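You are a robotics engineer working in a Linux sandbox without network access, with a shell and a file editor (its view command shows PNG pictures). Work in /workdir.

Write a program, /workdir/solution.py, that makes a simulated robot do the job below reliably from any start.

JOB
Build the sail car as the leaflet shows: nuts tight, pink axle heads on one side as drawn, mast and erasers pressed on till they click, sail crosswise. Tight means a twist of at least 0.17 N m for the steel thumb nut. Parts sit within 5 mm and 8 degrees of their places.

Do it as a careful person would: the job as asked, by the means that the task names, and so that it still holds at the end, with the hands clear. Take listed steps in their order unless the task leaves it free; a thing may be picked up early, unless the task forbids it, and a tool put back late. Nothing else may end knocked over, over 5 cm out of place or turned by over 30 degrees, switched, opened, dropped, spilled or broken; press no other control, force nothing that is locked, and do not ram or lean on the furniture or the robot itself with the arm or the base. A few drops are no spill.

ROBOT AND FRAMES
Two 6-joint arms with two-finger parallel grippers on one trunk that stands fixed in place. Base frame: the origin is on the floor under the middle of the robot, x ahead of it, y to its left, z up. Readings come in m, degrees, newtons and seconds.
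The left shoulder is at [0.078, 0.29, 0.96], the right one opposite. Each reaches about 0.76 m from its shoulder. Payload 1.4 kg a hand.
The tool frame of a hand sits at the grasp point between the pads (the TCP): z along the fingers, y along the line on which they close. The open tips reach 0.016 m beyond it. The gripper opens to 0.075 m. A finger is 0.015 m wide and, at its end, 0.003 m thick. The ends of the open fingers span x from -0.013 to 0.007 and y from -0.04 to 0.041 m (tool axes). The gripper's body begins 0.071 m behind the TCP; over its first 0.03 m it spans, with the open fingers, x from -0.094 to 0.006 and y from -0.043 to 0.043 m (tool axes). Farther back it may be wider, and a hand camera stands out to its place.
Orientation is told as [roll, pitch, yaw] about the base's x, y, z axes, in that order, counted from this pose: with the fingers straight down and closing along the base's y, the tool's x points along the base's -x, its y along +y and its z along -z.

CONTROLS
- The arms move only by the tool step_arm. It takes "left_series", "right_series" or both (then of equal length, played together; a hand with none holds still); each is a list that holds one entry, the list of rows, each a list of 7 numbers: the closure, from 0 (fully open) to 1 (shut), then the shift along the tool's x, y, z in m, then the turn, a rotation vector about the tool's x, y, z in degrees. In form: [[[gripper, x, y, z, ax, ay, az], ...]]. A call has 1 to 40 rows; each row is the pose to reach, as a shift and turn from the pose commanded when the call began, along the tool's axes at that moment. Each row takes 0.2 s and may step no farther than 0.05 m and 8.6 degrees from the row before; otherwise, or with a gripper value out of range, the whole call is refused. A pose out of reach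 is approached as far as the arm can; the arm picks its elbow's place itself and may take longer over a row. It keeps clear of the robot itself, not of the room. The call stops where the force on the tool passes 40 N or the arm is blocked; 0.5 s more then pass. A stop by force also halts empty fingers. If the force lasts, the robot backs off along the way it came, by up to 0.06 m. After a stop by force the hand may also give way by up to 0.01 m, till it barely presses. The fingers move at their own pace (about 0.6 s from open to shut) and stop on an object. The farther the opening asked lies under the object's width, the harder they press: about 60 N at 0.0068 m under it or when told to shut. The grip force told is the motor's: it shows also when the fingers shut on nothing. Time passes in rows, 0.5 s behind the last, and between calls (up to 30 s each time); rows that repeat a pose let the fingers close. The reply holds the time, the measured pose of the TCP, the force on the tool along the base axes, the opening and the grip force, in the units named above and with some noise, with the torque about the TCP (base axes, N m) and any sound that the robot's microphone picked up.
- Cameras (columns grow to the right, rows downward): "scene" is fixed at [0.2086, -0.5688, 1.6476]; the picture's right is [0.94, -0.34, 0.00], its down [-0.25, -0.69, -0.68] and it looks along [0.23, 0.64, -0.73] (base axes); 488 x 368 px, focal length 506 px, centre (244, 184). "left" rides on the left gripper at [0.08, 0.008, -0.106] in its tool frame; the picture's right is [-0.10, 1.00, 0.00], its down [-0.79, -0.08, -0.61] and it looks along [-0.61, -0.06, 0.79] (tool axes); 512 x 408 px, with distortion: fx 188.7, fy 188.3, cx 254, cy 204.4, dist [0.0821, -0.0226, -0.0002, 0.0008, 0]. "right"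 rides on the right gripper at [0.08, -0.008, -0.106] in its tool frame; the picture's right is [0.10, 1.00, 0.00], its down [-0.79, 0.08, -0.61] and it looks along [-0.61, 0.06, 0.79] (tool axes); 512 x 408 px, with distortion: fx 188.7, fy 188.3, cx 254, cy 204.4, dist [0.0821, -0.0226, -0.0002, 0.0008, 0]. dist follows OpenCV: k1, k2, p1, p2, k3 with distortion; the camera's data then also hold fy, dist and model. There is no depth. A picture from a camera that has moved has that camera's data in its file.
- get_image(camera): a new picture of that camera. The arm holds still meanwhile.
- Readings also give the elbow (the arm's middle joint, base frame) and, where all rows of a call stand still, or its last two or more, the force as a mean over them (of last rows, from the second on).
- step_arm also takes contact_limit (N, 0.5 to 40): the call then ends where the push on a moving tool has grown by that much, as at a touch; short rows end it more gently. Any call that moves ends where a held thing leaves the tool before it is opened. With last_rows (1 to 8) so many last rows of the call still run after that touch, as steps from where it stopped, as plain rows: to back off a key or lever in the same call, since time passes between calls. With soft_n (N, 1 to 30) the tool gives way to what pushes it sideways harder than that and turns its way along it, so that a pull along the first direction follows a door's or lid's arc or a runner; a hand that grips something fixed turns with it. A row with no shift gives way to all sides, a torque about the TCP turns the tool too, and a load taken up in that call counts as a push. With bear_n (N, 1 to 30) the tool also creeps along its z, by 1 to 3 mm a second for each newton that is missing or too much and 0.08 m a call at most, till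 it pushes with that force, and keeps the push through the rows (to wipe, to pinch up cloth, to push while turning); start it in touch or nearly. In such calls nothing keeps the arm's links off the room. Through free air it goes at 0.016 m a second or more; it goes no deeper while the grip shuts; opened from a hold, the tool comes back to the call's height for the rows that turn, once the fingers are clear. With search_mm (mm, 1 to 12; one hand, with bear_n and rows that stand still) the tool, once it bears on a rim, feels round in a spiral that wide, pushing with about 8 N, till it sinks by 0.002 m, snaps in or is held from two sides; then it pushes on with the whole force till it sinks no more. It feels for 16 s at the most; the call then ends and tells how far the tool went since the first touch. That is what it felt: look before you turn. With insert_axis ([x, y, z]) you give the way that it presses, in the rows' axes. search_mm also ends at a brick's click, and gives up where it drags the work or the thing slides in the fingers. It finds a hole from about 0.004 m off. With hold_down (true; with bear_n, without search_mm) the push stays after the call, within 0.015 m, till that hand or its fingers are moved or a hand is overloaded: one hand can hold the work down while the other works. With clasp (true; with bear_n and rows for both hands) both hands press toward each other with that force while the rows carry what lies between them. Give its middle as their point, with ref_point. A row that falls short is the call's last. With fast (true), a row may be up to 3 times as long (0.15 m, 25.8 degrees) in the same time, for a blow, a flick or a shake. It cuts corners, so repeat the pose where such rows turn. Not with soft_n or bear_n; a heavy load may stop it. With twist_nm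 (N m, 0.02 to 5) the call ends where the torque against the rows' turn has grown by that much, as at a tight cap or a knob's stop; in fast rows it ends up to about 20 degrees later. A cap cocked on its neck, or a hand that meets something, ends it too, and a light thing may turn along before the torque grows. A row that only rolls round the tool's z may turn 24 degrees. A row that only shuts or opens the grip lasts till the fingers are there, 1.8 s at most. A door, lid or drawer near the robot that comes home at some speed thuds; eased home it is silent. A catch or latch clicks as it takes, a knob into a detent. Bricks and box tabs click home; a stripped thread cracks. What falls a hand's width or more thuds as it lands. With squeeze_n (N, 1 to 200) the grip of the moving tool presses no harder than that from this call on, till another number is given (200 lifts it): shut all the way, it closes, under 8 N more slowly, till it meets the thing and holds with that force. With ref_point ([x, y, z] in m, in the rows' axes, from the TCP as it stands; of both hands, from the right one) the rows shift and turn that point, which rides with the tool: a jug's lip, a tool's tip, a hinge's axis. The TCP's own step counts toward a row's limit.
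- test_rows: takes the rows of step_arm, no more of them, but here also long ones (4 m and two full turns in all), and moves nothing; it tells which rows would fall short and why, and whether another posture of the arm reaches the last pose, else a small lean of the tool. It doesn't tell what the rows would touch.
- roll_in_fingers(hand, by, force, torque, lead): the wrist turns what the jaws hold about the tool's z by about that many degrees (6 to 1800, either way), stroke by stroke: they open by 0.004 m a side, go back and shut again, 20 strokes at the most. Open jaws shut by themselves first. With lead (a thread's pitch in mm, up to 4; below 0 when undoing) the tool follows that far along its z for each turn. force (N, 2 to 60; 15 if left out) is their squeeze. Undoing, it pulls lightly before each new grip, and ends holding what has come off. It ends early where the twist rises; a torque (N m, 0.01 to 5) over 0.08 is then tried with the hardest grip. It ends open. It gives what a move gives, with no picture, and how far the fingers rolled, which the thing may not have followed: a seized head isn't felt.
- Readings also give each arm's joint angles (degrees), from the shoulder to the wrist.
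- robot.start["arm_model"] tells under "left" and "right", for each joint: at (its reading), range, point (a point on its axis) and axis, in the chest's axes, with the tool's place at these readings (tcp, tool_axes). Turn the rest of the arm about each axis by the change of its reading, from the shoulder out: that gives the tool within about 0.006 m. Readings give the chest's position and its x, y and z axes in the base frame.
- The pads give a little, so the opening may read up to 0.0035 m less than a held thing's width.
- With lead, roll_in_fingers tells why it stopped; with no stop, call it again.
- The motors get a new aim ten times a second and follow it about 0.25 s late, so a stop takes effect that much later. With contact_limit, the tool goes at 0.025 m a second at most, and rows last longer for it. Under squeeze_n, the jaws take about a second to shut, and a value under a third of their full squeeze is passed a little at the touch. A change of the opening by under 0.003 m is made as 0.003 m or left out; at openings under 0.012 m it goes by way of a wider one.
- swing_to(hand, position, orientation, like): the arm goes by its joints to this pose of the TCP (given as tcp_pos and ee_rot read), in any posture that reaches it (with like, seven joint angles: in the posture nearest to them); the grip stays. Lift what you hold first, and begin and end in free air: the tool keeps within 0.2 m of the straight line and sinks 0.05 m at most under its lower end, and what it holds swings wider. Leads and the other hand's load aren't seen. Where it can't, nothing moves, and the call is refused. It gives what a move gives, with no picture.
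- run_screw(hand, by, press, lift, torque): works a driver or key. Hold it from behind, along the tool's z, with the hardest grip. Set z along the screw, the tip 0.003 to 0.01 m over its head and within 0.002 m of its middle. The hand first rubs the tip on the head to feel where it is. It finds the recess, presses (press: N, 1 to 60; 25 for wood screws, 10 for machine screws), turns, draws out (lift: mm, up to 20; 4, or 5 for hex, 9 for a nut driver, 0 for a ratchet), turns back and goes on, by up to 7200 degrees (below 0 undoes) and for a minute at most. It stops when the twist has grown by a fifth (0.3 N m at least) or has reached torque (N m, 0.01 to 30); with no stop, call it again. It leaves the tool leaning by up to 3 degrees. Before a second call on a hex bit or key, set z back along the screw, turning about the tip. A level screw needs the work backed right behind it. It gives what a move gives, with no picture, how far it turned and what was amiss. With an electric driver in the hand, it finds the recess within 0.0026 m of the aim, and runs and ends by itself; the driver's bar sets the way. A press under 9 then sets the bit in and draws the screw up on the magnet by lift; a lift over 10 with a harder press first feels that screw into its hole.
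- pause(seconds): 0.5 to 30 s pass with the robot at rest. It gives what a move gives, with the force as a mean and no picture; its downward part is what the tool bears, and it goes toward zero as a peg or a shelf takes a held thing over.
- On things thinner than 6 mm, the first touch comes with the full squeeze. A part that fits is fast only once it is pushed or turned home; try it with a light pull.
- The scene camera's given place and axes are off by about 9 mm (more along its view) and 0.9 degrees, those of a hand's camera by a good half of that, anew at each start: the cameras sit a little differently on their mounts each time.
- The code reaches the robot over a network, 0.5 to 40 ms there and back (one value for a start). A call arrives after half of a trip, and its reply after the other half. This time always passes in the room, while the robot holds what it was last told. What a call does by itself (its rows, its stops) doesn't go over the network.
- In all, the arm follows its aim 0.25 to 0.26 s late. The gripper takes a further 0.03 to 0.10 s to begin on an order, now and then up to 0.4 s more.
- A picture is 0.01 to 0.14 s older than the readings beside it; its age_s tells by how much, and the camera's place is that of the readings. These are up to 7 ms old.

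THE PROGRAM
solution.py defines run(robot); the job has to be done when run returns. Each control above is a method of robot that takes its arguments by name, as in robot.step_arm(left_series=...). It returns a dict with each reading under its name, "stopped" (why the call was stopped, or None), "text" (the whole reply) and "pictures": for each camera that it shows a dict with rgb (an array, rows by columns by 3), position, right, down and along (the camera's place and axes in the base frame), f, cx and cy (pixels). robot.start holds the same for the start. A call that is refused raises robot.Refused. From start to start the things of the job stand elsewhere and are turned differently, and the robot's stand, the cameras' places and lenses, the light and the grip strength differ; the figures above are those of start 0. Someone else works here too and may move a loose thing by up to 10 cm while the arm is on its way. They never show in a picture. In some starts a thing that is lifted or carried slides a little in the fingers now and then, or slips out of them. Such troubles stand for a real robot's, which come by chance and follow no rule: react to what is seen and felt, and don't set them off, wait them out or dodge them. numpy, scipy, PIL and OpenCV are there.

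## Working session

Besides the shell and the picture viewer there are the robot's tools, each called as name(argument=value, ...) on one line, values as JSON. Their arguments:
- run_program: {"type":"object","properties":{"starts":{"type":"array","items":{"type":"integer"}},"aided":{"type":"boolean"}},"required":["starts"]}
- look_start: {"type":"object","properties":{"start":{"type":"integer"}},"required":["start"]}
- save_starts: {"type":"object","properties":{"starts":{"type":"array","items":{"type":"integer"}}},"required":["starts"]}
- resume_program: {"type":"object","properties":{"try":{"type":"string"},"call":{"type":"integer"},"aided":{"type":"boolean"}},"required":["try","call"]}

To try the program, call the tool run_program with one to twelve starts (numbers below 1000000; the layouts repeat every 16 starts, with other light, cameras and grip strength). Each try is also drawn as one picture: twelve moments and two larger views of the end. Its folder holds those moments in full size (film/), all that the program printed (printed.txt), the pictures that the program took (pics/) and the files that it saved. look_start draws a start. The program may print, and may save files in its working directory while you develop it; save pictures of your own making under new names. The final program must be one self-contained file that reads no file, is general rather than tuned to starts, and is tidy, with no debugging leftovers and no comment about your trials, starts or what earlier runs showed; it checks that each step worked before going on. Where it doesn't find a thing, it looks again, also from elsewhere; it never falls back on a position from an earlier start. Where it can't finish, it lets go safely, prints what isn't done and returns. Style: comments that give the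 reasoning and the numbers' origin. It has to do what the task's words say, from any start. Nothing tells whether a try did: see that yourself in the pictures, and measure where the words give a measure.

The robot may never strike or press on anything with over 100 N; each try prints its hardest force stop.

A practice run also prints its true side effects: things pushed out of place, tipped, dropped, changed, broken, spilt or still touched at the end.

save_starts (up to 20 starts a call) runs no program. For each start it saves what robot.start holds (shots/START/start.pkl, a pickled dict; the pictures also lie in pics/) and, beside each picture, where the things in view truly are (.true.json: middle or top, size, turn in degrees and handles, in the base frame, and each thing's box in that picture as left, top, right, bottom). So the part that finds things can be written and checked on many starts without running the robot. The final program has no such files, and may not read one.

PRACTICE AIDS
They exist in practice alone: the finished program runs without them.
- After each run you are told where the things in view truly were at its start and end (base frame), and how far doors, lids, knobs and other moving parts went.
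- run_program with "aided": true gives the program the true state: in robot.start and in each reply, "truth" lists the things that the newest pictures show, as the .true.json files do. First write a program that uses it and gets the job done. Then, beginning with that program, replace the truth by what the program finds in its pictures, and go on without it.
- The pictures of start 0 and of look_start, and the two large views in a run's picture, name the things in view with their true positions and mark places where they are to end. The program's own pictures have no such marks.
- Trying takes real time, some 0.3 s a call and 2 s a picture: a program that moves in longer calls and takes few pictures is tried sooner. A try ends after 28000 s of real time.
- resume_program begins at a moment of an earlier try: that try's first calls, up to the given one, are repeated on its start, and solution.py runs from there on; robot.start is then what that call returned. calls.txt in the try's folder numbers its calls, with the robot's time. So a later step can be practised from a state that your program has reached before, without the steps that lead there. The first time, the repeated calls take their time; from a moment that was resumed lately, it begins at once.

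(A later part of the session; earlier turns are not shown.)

View /workdir/runs/019_start20/look080l.jpg

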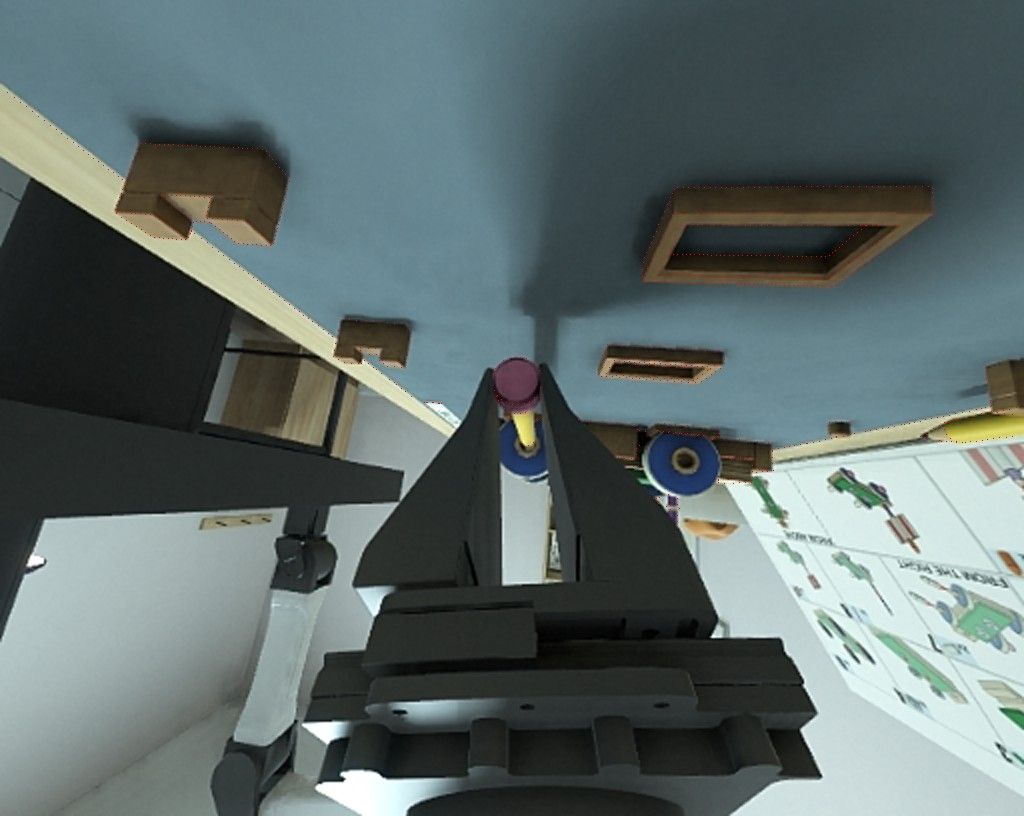

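```bash
cd /workdir; sed -n '/STEP 11/,$p' runs/019_start20/dbg.txt | uniq | cut -c1-215 | head -75
```

```text
#648 t795 c42 === STEP 11 the rear hub eraser
#648 t795 c43 TAKE hub eraser right cost 12.4 z src [-0.    0.5  -0.87] dst [-0.28  0.5  -0.82] at [-58.5 -58.5  25.8] g [-12.5   0.   20.3] q [ 13.  56.  79.  58.  57. 106.]
#651 t803 c43 L98 r 0.81 n1811 x[-0.7 -0.2  0.7  0.2  0.1 -0.1] | hub eraser 0.78 n19 x[0.1 0.3 0.  0.  0.  0. ] p[  50.1 -251.5    8.3] z[ 0. -1.  0.]
#651 t803 c43 L99 r 0.81 n1816 x[-0.1  0.   0.   0.   0.   0. ] | hub eraser 0.84 n20 x[ 0.   0.  -0.4  0.3  0.  -0.3] p[  50.2 -251.5    8. ] z[ 0.   -1.   -0.01]
#652 t805 c43   home True [-0.5  1.1 -0.1] [0.  0.2 0.2]
#656 t808 c43   home False [-0.2  1.2 -2.1] [-0.1  0.4  0. ]
#657 t810 c43   grip right 0 12 gap 13.5
#660 t814 c44 L100 r 0.84 n1115 x[-0.3  1.  -0.6 -0.2 -0.1  0.1] | hub eraser 0.42 n35 x[ 0.1  0.   0.   0.  -0.1  0. ] p[-58.6 -96.3  23.3] z[-0.02 -1.    0.01]
#660 t814 c44 L101 r 0.84 n1115 x[ 0.   0.  -0.1  0.   0.   0. ] | hub eraser 0.42 n35 x[ 0.3 -0.1 -0.4  0.  -0.9  0. ] p[-58.6 -96.4  23.6] z[-0.01 -1.    0.02]
#660 t814 c44 !!! Trouble the hub eraser is not in the hand as it was taken check_hold<bring<approach<fit_hub<go<attempt
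#661 t814 c44 L102 r 0.84 n1115 x[ 0.   0.  -0.1  0.   0.   0. ] | hub eraser 0.42 n35 x[ 0.1  0.   0.   0.  -0.1  0. ] p[-58.6 -96.3  23.4] z[-0.02 -1.    0.01]
#661 t814 c44 L103 r 0.84 n1117 x[0. 0. 0. 0. 0. 0.] | hub eraser 0.43 n38 x[ 0.2  0.  -0.5 -0.1 -1.8  0.1] p[-58.5 -96.5  23.4] z[-0.01 -1.    0.04]
#661 t814 c44 === STEP 11 the rear hub eraser
#663 t816 c45 L104 r 0.87 n1284 x[-0.2 -0.2 -0.2  0.1  0.   0.2] | hub eraser 0.41 n30 x[ 0.  -0.1  0.1  0.   0.2  0. ] p[-60.8 -98.   24.8] z[-0.02 -1.    0.  ]
#663 t816 c45 L105 r 0.87 n1290 x[ 0.   0.  -0.1  0.   0.   0. ] | hub eraser 0.60 n38 x[-0.6  0.   1.8  0.   3.1  0. ] p[-60.7 -97.6  23.8] z[-0.02 -1.   -0.05]
#663 t816 c45 TAKE axle left cost 16.9 z src [ 0.41 -0.77 -0.49] dst [ 0.41 -0.77 -0.49] at [-56.5  73.5  25.9] g [-7.5  0.   1.2] q [ 25.  37. 139. -51.  58. -69.]
#665 t821 c45 L106 l 0.85 n753 x[ 1.3  1.4 -0.2 -0.1  0.3 -0.1] | axle 0.62 n33 x[ 0.1 -0.1  0.   0.3  0.  -0.3] p[-55.9  73.4  26.3] z[-0.02 -1.   -0.01]
#665 t821 c45 L107 l 0.84 n753 x[ 0.1  0.1 -0.1  0.   0.   0. ] | axle 0.63 n32 x[-0.1 -1.3 -0.2 -0.1  0.  -0.3] p[-55.6  72.1  25.9] z[-0.03 -1.    0.  ]
#666 t823 c45   home True [ 0.7  0.  -0.1] [-0.1  0.1 -0.1]
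#668 t825 c45   home True [ 0.   0.1 -0.1] [-0.1  0.2 -0.1]
#669 t826 c45   grip left 0 30 gap 16.2
#671 t828 c45   home True [-0.4 -0.5 -0.2] [-0.3  0.   0. ]
#672 t830 c46   short r 20.0 [ -1.1 -20.    1.3] [0.1 0.1 0. ] lag [ 0.4  0.6 -0.8 -0.3  0.1  0.6] gap 15.5
#673 t831 c46   short r 12.3 [ -0.7 -12.3   1.5] [ 0.  -0.2  0. ] lag [ 0.4  0.7 -0.9 -0.1  0.4  0.6] gap 15.5
#674 t832 c46   short r 4.1 [-1.1 -4.1  1.1] [0.1 0.  0.1] lag [ 0.4  0.6 -0.9 -0.1  0.4  0.6] gap 15.5
#675 t833 c46   short r 0.3 [-1.  -0.3  0.7] [-0.1  0.2 -0.1] lag [ 0.8  0.7 -1.  -0.4  0.4  0.8] gap 15.5
#676 t833 c46    TRUTH eraser [-59 -78  26] y-82.0 t88
#676 t833 c46   short r 0.3 [-1.  -0.3  0.7] [-0.1  0.2 -0.1] lag [ 0.8  0.7 -1.  -0.4  0.4  0.8] gap 15.5
#676 t833 c46   short l -0.0 [ 0.   0.  -0.4] [0.1 0.2 0.4] lag [ 0.2  0.2 -0.1 -0.2  0.2 -0.1] gap 16.2
#677 t837 c46   short r -0.2 [-0.2  0.2  1.7] [0.1 0.1 0.1] lag [ 0.4  0.2 -0.3 -0.5 -0.2  0.4] gap 15.5
#677 t837 c46   short l -0.4 [-0.9 -0.4  0.3] [-0.1  0.3  0.1] lag [ 0.3  0.1 -0.2 -0.6 -0.5 -0.2] gap 15.8
#678 t841 c46   short r -7.7 [0.6 7.7 5.6] [ 1.5 -0.6  0.7] lag [ 0.   0.2 -0.4  0.5  0.8  0.3] gap 15.2
#678 t841 c46   short l -1.3 [-1.2 -1.3  0.7] [-0.5  0.2 -0.2] lag [ 0.5  0.  -0.2 -0.4 -0.1 -0.2] gap 15.8
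#679 t846 c46   short r -11.1 [-0.3 11.1  5.4] [ 1.3 -0.3  0.3] lag [ 0.5  0.5 -0.8  0.1  0.5  0.4] gap 15.2
#679 t846 c46   short l -1.6 [-1.5 -1.6  0.5] [-0.6  0.1 -0.3] lag [ 0.6 -0.2 -0.4 -0.1 -0.1 -0.1] gap 15.8
#680 t852 c46 pressed False
#681 t852 c46    TRUTH eraser [-58 -77  26] y-107.0 t88
#683 t853 c46   grip right 34.5 gap 34.3
#685 t856 c46   grip left 34.5 gap 35.0
#687 t857 c46 L108 l 0.87 n741 x[-1.2 -0.4  0.4  0.2 -0.1  0.1] | axle 0.75 n31 x[-0.2  0.2 -0.2 -0.3  0.   0.5] p[-56.8  73.6  25.7] z[-0.01 -1.    0.  ]
#687 t857 c46 L109 l 0.87 n739 x[-0.7 -0.3  0.4  0.1 -0.1  0.1] | axle 0.69 n31 x[-0.1  1.3 -0.1  0.3  0.   0.1] p[-57.1  74.8  26. ] z[-0.01 -1.   -0.01]
#688 t857 c46 L110 r 0.81 n1446 x[ 1.4 -0.7  0.5  0.1 -0.1 -0.2] | hub eraser 0.75 n26 x[ 0.5 -0.8 -0.4  0.3  0.   0.1] p[-58.  -59.3  25.5] z[-0.01 -1.   -0.01]
#688 t857 c46 L111 r 0.81 n1446 x[ 0.3 -0.2  0.2  0.   0.  -0.1] | hub eraser 0.90 n27 x[ 0.2  0.1 -2.8  2.6 -0.1  0.4] p[-57.9 -59.3  23.6] z[-0.01 -1.   -0.05]
#688 t857 c46 !!! Trouble the hub eraser has not clicked clicked<fit_hub<go<attempt<build<run
#688 t857 c46 === STEP 11 the rear hub eraser
#688 t857 c47 TAKE hub eraser right cost 13.8 z src [ 0.01  0.68 -0.73] dst [ 0.01  0.64 -0.77] at [-58.4 -58.4  25.7] g [-9.7  0.  19.5] q [ 12.  46. 106.  20.  52. 106.]
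#691 t864 c47 L112 r 0.88 n1244 x[ 1.7 -0.9  0.6  0.1 -0.1 -0.2] | hub eraser 0.89 n25 x[-0.2  0.9  0.  -0.1  0.   0.1] p[-58.1 -58.4  23.5] z[ 0.   -1.   -0.05]
#691 t864 c47 L113 r 0.87 n1250 x[ 0.5 -0.3  0.3  0.   0.  -0.1] | hub eraser 0.91 n29 x[ 0.   0.2 -0.4  0.   0.   0.4] p[-58.3 -58.2  23.1] z[ 0.   -1.   -0.05]
#692 t865 c47   home True [-0.6  0.   0.6] [0.  0.1 0.2]
#696 t869 c47   home False [-0.7  0.3 -0.9] [ 0.1  0.  -0.3]
#697 t871 c47   grip right 0 12 gap 15.8
#697 t871 c47 TAKE axle left cost 15.9 z src [ 0.41 -0.77 -0.49] dst [ 0.41 -0.77 -0.49] at [-56.8  73.6  25.7] g [-7.5  0.   1.2] q [ 25.  37. 139. -52.  59. -69.]
#699 t875 c48 L114 l 0.85 n774 x[ 0.4  0.4 -0.4 -0.1  0.1  0. ] | axle 0.72 n28 x[-0.1  0.   0.   0.1  0.   0.2] p[-57.2  73.6  25.9] z[-0.01 -1.    0.  ]
#699 t875 c48 L115 l 0.85 n773 x[ 0.2  0.3 -0.3  0.   0.1  0. ] | axle 0.65 n28 x[-0.1  0.6 -0.1  0.2  0.   0. ] p[-57.4  74.1  26. ] z[-0.01 -1.   -0.01]
#701 t877 c48   home True [ 0.4  0.1 -0.5] [ 0.  -0.1 -0.2]
#703 t879 c48   home True [ 0.   0.1 -0.6] [0.1 0.  0. ]
#704 t880 c48   grip left 0 30 gap 16.2
#704 t880 c48   short r -0.2 [ 0.5  0.2 -2.1] [ 2.8 -0.2  0.3] lag [ 0.3  0.3 -0.5  0.2  0.3  0.2] gap 15.8
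#705 t880 c48    TRUTH eraser [-58 -77  24] y38.0 t96
#705 t880 c48   short r -0.2 [ 0.5  0.2 -2.1] [ 2.8 -0.2  0.3] lag [ 0.3  0.3 -0.5  0.2  0.3  0.2] gap 15.8
#705 t880 c48   short l 0.0 [0. 0. 0.] [0. 0. 0.] lag [ 0.2  0.2 -0.3  0.1  0.1  0. ] gap 16.2
#706 t884 c48   short r -2.4 [-0.6  2.4 -0.2] [ 0.7 -0.3  0.2] lag [ 0.3 -0.2 -0.5  0.3  0.4  0.6] gap 15.5
#706 t884 c48   short l -0.9 [-0.1 -0.9  0.8] [-0.2  0.   0. ] lag [ 0.2  0.  -0.2 -0.2 -0.6 -0.1] gap 15.8
#707 t888 c48   short r -5.0 [-0.2  5.   1.4] [ 0.7 -0.3  0.3] lag [ 0.3  0.  -0.4  0.   0.2  0.5] gap 15.5
#707 t888 c48   short l -0.5 [ 0.  -0.5  0.9] [-0.4  0.  -0.1] lag [ 0.6  0.  -0.3 -0.2 -0.5  0. ] gap 15.8
#708 t893 c48   short r -6.6 [-0.3  6.6  2.5] [ 0.6 -0.1 -0.1] lag [ 0.5  0.3 -0.7 -0.1  0.   0.2] gap 15.5
#708 t893 c48   short l -1.2 [-0.3 -1.2  1.9] [-0.2  0.2 -0.3] lag [ 0.5  0.4 -0.1 -1.2 -0.6  0.2] gap 15.8
#709 t899 c48 pressed False
#710 t899 c48    TRUTH eraser [-58 -77  26] y-61.0 t89
#711 t900 c48   grip right 34.5 gap 34.7
#713 t902 c48   grip left 34.5 gap 35.0
#715 t904 c48 L116 l 0.87 n756 x[-1.  -0.6  0.2  0.1 -0.1  0.1] | axle 0.66 n32 x[ 0.2  0.2  0.1  0.   0.  -0.4] p[-56.5  73.8  25.9] z[-0.02 -1.    0.  ]
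#715 t904 c48 L117 l 0.88 n757 x[-0.8 -0.5  0.2  0.1 -0.1  0. ] | axle 0.65 n33 x[-0.1  0.7  0.2  0.   0.   0.1] p[-56.6  74.5  26.1] z[-0.01 -1.    0.  ]
#716 t904 c49 L118 r 0.87 n1279 x[ 0.2 -0.4  0.3  0.  -0.1 -0.1] | hub eraser 0.87 n25 x[ 0.1 -0.1 -0.6  0.1  0.   0.2] p[-58.4 -58.5  25.1] z[-0.01 -1.    0.  ]
#716 t904 c49 L119 r 0.87 n1281 x[ 0.1 -0.3  0.2  0.   0.  -0.1] | hub eraser 0.90 n25 x[ 0.1  0.1 -2.4  0.5  0.1  0.6] p[-58.4 -58.5  22.9] z[ 0.   -1.   -0.01]
```

```bash
cd /workdir; grep -n "STEP\|stroke\|short r\|short l" runs/019_start24/dbg.txt | cut -c1-100 | sed -n '3,16p'; grep "twist" runs/019_start24/dbg.txt | awk '{printf "%s ", $5}'; echo;  sed -n '/STEP 7/,$p' runs/019_start24/dbg.txt | uniq | cut -c1-200 | head -32
```

```text
25:#34 t56 c15   short r 11.3 [-0.5 -0.8 11.3] [ 0.  -0.1  0. ] lag [-0.1  0.3 -1.1  0.7 -0.1  0. ] 
26:#34 t56 c15   short r 11.3 [-0.5 -0.8 11.3] [ 0.  -0.1  0. ] lag [-0.1  0.3 -1.1  0.7 -0.1  0. ] 
27:#35 t57 c15   short r 0.5 [ 0.2 -0.4  0.5] [ 0.2 -0.4  0.1] lag [-0.1  1.1 -0.9  0.3 -0.2  0.1] g
34:#41 t61 c15 === STEP 2 the rear nut
44:#57 t81 c17   short r -0.2 [-0.3  0.4 -0.2] [ 0.  -0.1  0.2] lag [ 0.   0.2  0.3 -0.4  0.   0.2] 
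48:#60 t84 c17 stroke right 0 [510 290]
89:#105 t179 c19 === STEP 3 the front nut
99:#120 t200 c20   short l -0.1 [ 0.6 -0.3 -0.1] [-0.2 -0.1  0. ] lag [ 0.   0.4  0.1 -0.3 -0.1 -0.1
103:#123 t202 c21 stroke right 10 [500 290]
166:#193 t324 c23 === STEP 4 making room
179:#210 t345 c25 === STEP 5 the left front wheel
189:#222 t360 c27   short l 11.0 [ 0.5  0.1 11. ] [-0.2 -0.2  0.1] lag [ 0.1  0.6 -0.2  0.1  0.2  0.
190:#222 t360 c27   short l 11.0 [ 0.5  0.1 11. ] [-0.2 -0.2  0.1] lag [ 0.1  0.6 -0.2  0.1  0.2  0.
191:#223 t361 c27   short l -1.6 [-0.7  0.2 -1.6] [-0.1  0.2  0. ] lag [ 0.1  0.2  0.1 -0.3  0.2 -0.
0.17 0.24 0.25 0.22 0.20 0.28 0.26 0.33 0.05 0.06 0.08 0.00 0.05 0.04 0.02 0.03 0.07 0.09 0.08 0.07 0.09 0.07 0.06 0.07 0.05 0.10 0.26 0.38 
#249 t386 c29 === STEP 7 the right front wheel
#249 t386 c29 TAKE wheel right cost 0.1 z src [ 0.17  0.   -0.98] dst [ 0.34  0.   -0.94] at [ 58.  -47.8  25.5] g [ 1.  29.5  0. ] q [29. 51. 71. 40. 96. 28.]
#252 t391 c29 L49 r 0.83 n1973 x[ 0.6  0.6 -0.3 -0.1  0.   0. ] | wheel 0.64 n61 x[0.  0.1 0.  0.  0.  0. ] p[ -25.  -189.9   25.5] z[ 0. -1.  0.]
#252 t391 c29 L50 r 0.83 n1971 x[ 0.1  0.1 -0.1  0.   0.   0. ] | wheel 0.73 n77 x[-0.3  0.4  0.3  1.   0.   0.5] p[ -25.3 -189.5   25.8] z[ 0.01 -1.   -0.02]
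#257 t395 c29   home True [-0.1  0.6 -1. ] [0.3 0.  0. ]
#258 t397 c29   home True [0.2 0.7 0.6] [ 0.1 -0.1  0.1]
#259 t399 c29   grip right 0 20 gap 13.9
#262 t402 c30 L51 r 0.80 n1793 x[ 0.3 -0.2 -0.3 -0.1  0.  -0.1] | wheel 0.56 n63 x[ 0.1  0.3 -0.2  0.1  0.1  0.1] p[ 55.9 -47.1  46.3] z[ 0. -1.  0.]
#262 t402 c30 L52 r 0.80 n1791 x[ 0.   0.  -0.1  0.   0.   0. ] | wheel 0.67 n62 x[-0.6  0.1 -1.4  0.4 -0.9  0.1] p[ 56.2 -47.1  47.9] z[ 0.   -1.    0.01]
#263 t403 c30   home True [ 0.3  0.6 -0.3] [0.1 0.  0.1]
#264 t405 c30   short r 13.5 [ 0.9  1.  13.5] [ 0.2 -0.3  0. ] lag [ 0.   0.4  0.5 -0.5  0.3  0.1] gap 13.9
#265 t406 c30   short r 12.9 [ 1.   1.  12.9] [ 0.1 -0.3  0. ] lag [ 0.   1.   1.3 -1.9  0.1  0. ] gap 13.9
#266 t406 c30    TRUTH wheel [56 48 25] y0.0 t90 | wheel [ 58 -45  39] y2.0 t90 | wheel [-58  48  26] y0.0 t90
#267 t407 c30   short r 13.7 [ 0.6  1.1 13.7] [ 0.2 -0.4  0.1] lag [-0.1  0.1 -0.1  0.5  0.   0.1] gap 13.9
#268 t408 c30   short r 12.6 [ 0.8  1.  12.6] [ 0.1 -0.3  0. ] lag [-0.1  0.9  1.2 -1.8  0.   0.1] gap 13.9
#269 t408 c30    TRUTH wheel [56 48 25] y0.0 t90 | wheel [ 58 -45  39] y2.0 t90 | wheel [-58  48  26] y0.0 t90
#270 t410 c30   short r 13.7 [ 0.3 -0.2 13.7] [ 0.2 -0.4  0.1] lag [-0.1  0.1 -0.1  0.6  0.   0. ] gap 13.9
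#271 t411 c30   short r 12.5 [ 0.8 -0.5 12.5] [ 0.2 -0.3  0.1] lag [ 0.2  1.2  0.7 -1.5  0.2  0.4] gap 13.9
#272 t411 c30    TRUTH wheel [56 48 25] y0.0 t90 | wheel [ 58 -45  39] y2.0 t90 | wheel [-58  48  26] y0.0 t90
#273 t412 c30   short r 13.9 [ 1.6  1.3 13.9] [ 0.2 -0.4  0.1] lag [-0.1  0.1 -0.2  0.6  0.1  0. ] gap 13.9
#274 t414 c30   short r 12.7 [ 2.   1.4 12.7] [ 0.2 -0.4  0.1] lag [ 0.   0.8  1.4 -1.7  0.1  0.2] gap 13.9
#275 t414 c30    TRUTH wheel [56 48 25] y0.0 t90 | wheel [ 58 -45  39] y3.0 t91 | wheel [-58  48  26] y0.0 t90
#276 t415 c30   short r 13.5 [-1.1  2.8 13.5] [ 0.2 -0.4  0.2] lag [-0.3  0.2 -0.2  0.6  0.   0. ] gap 13.9
#277 t416 c30   short r 12.7 [-0.1  1.2 12.7] [ 0.2 -0.4  0. ] lag [-0.3  1.3  0.6 -1.5 -0.1 -0.3] gap 13.9
#278 t416 c30    TRUTH wheel [56 48 25] y0.0 t90 | wheel [ 58 -45  39] y3.0 t91 | wheel [-58  48  26] y0.0 t90
#279 t418 c30   short r 13.7 [ 0.7 -0.5 13.7] [ 0.2 -0.4  0.1] lag [-0.1  0.2 -0.2  0.6  0.   0. ] gap 13.9
#280 t419 c30   short r 12.7 [ 0.1  1.  12.7] [ 0.2 -0.4  0.2] lag [ 0.   1.3  0.6 -1.4  0.1  0.4] gap 13.9
#281 t419 c30    TRUTH wheel [56 48 25] y0.0 t90 | wheel [ 58 -45  39] y3.0 t91 | wheel [-58  48  26] y0.0 t90
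#282 t420 c30 !!! Trouble the wheel sticks on its way slide_home<fit_wheel<go<attempt<build<run
#283 t421 c30   grip right 30.0 gap 29.8
#285 t423 c30 L53 r 0.80 n1912 x[ 0.7 -0.4  1.1  0.   0.2  0. ] | wheel 0.16 n91 x[ 0.   4.2  0.1 -2.4  0.3 -9.1] p[ 59.4 -42.9  39.5] z[-0.16 -0.99  0.04]
#285 t423 c31 L54 r 0.81 n1911 x[ 0.3 -0.2  0.5  0.   0.1  0. ] | wheel 0.18 n99 x[ -9.5   4.2  -1.   -0.4   0.1 -12.4] p[ 49.9 -42.9  38.5] z[-0.21 -0.98  0.  ]
```

```bash
cd /workdir; ls; wc -l src/*.py dev/*.py
```

```text
__pycache__
dev
mk.sh
pics
runs
shots
solution.py
src
start0
tmp
    99 src/a_head.py
   490 src/b_vision.py
    61 src/c_kin.py
   261 src/d_kit.py
   208 src/e_arm.py
   169 src/f_move.py
   259 src/g_see.py
   324 src/h_handle.py
   480 src/i_build.py
    13 dev/armfit.py
    29 dev/armfit2.py
    62 dev/ba.py
    46 dev/base.py
    97 dev/dbg.py
    22 dev/e1.py
    27 dev/e10.py
    35 dev/e11.py
    47 dev/e12.py
    38 dev/e13.py
    29 dev/e2.py
    32 dev/e3.py
    55 dev/e4.py
    62 dev/e5.py
    12 dev/e6.py
    35 dev/e7.py
    40 dev/e8.py
    35 dev/e9.py
    28 dev/full.py
    82 dev/geo.py
    29 dev/kin.py
    30 dev/lib.py
    62 dev/mock.py
    12 dev/rec.py
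    13 dev/sheet.py
    29 dev/t1.py
    16 dev/t10.py
    12 dev/t11.py
    10 dev/t12.py
    29 dev/t2.py
     7 dev/t3.py
    16 dev/t4.py
    36 dev/t5.py
    32 dev/t6.py
    24 dev/t7.py
    32 dev/t8.py
    20 dev/t9.py
     9 dev/tools.py
    80 dev/wire.py
    79 dev/wire2.py
  3754 total
```

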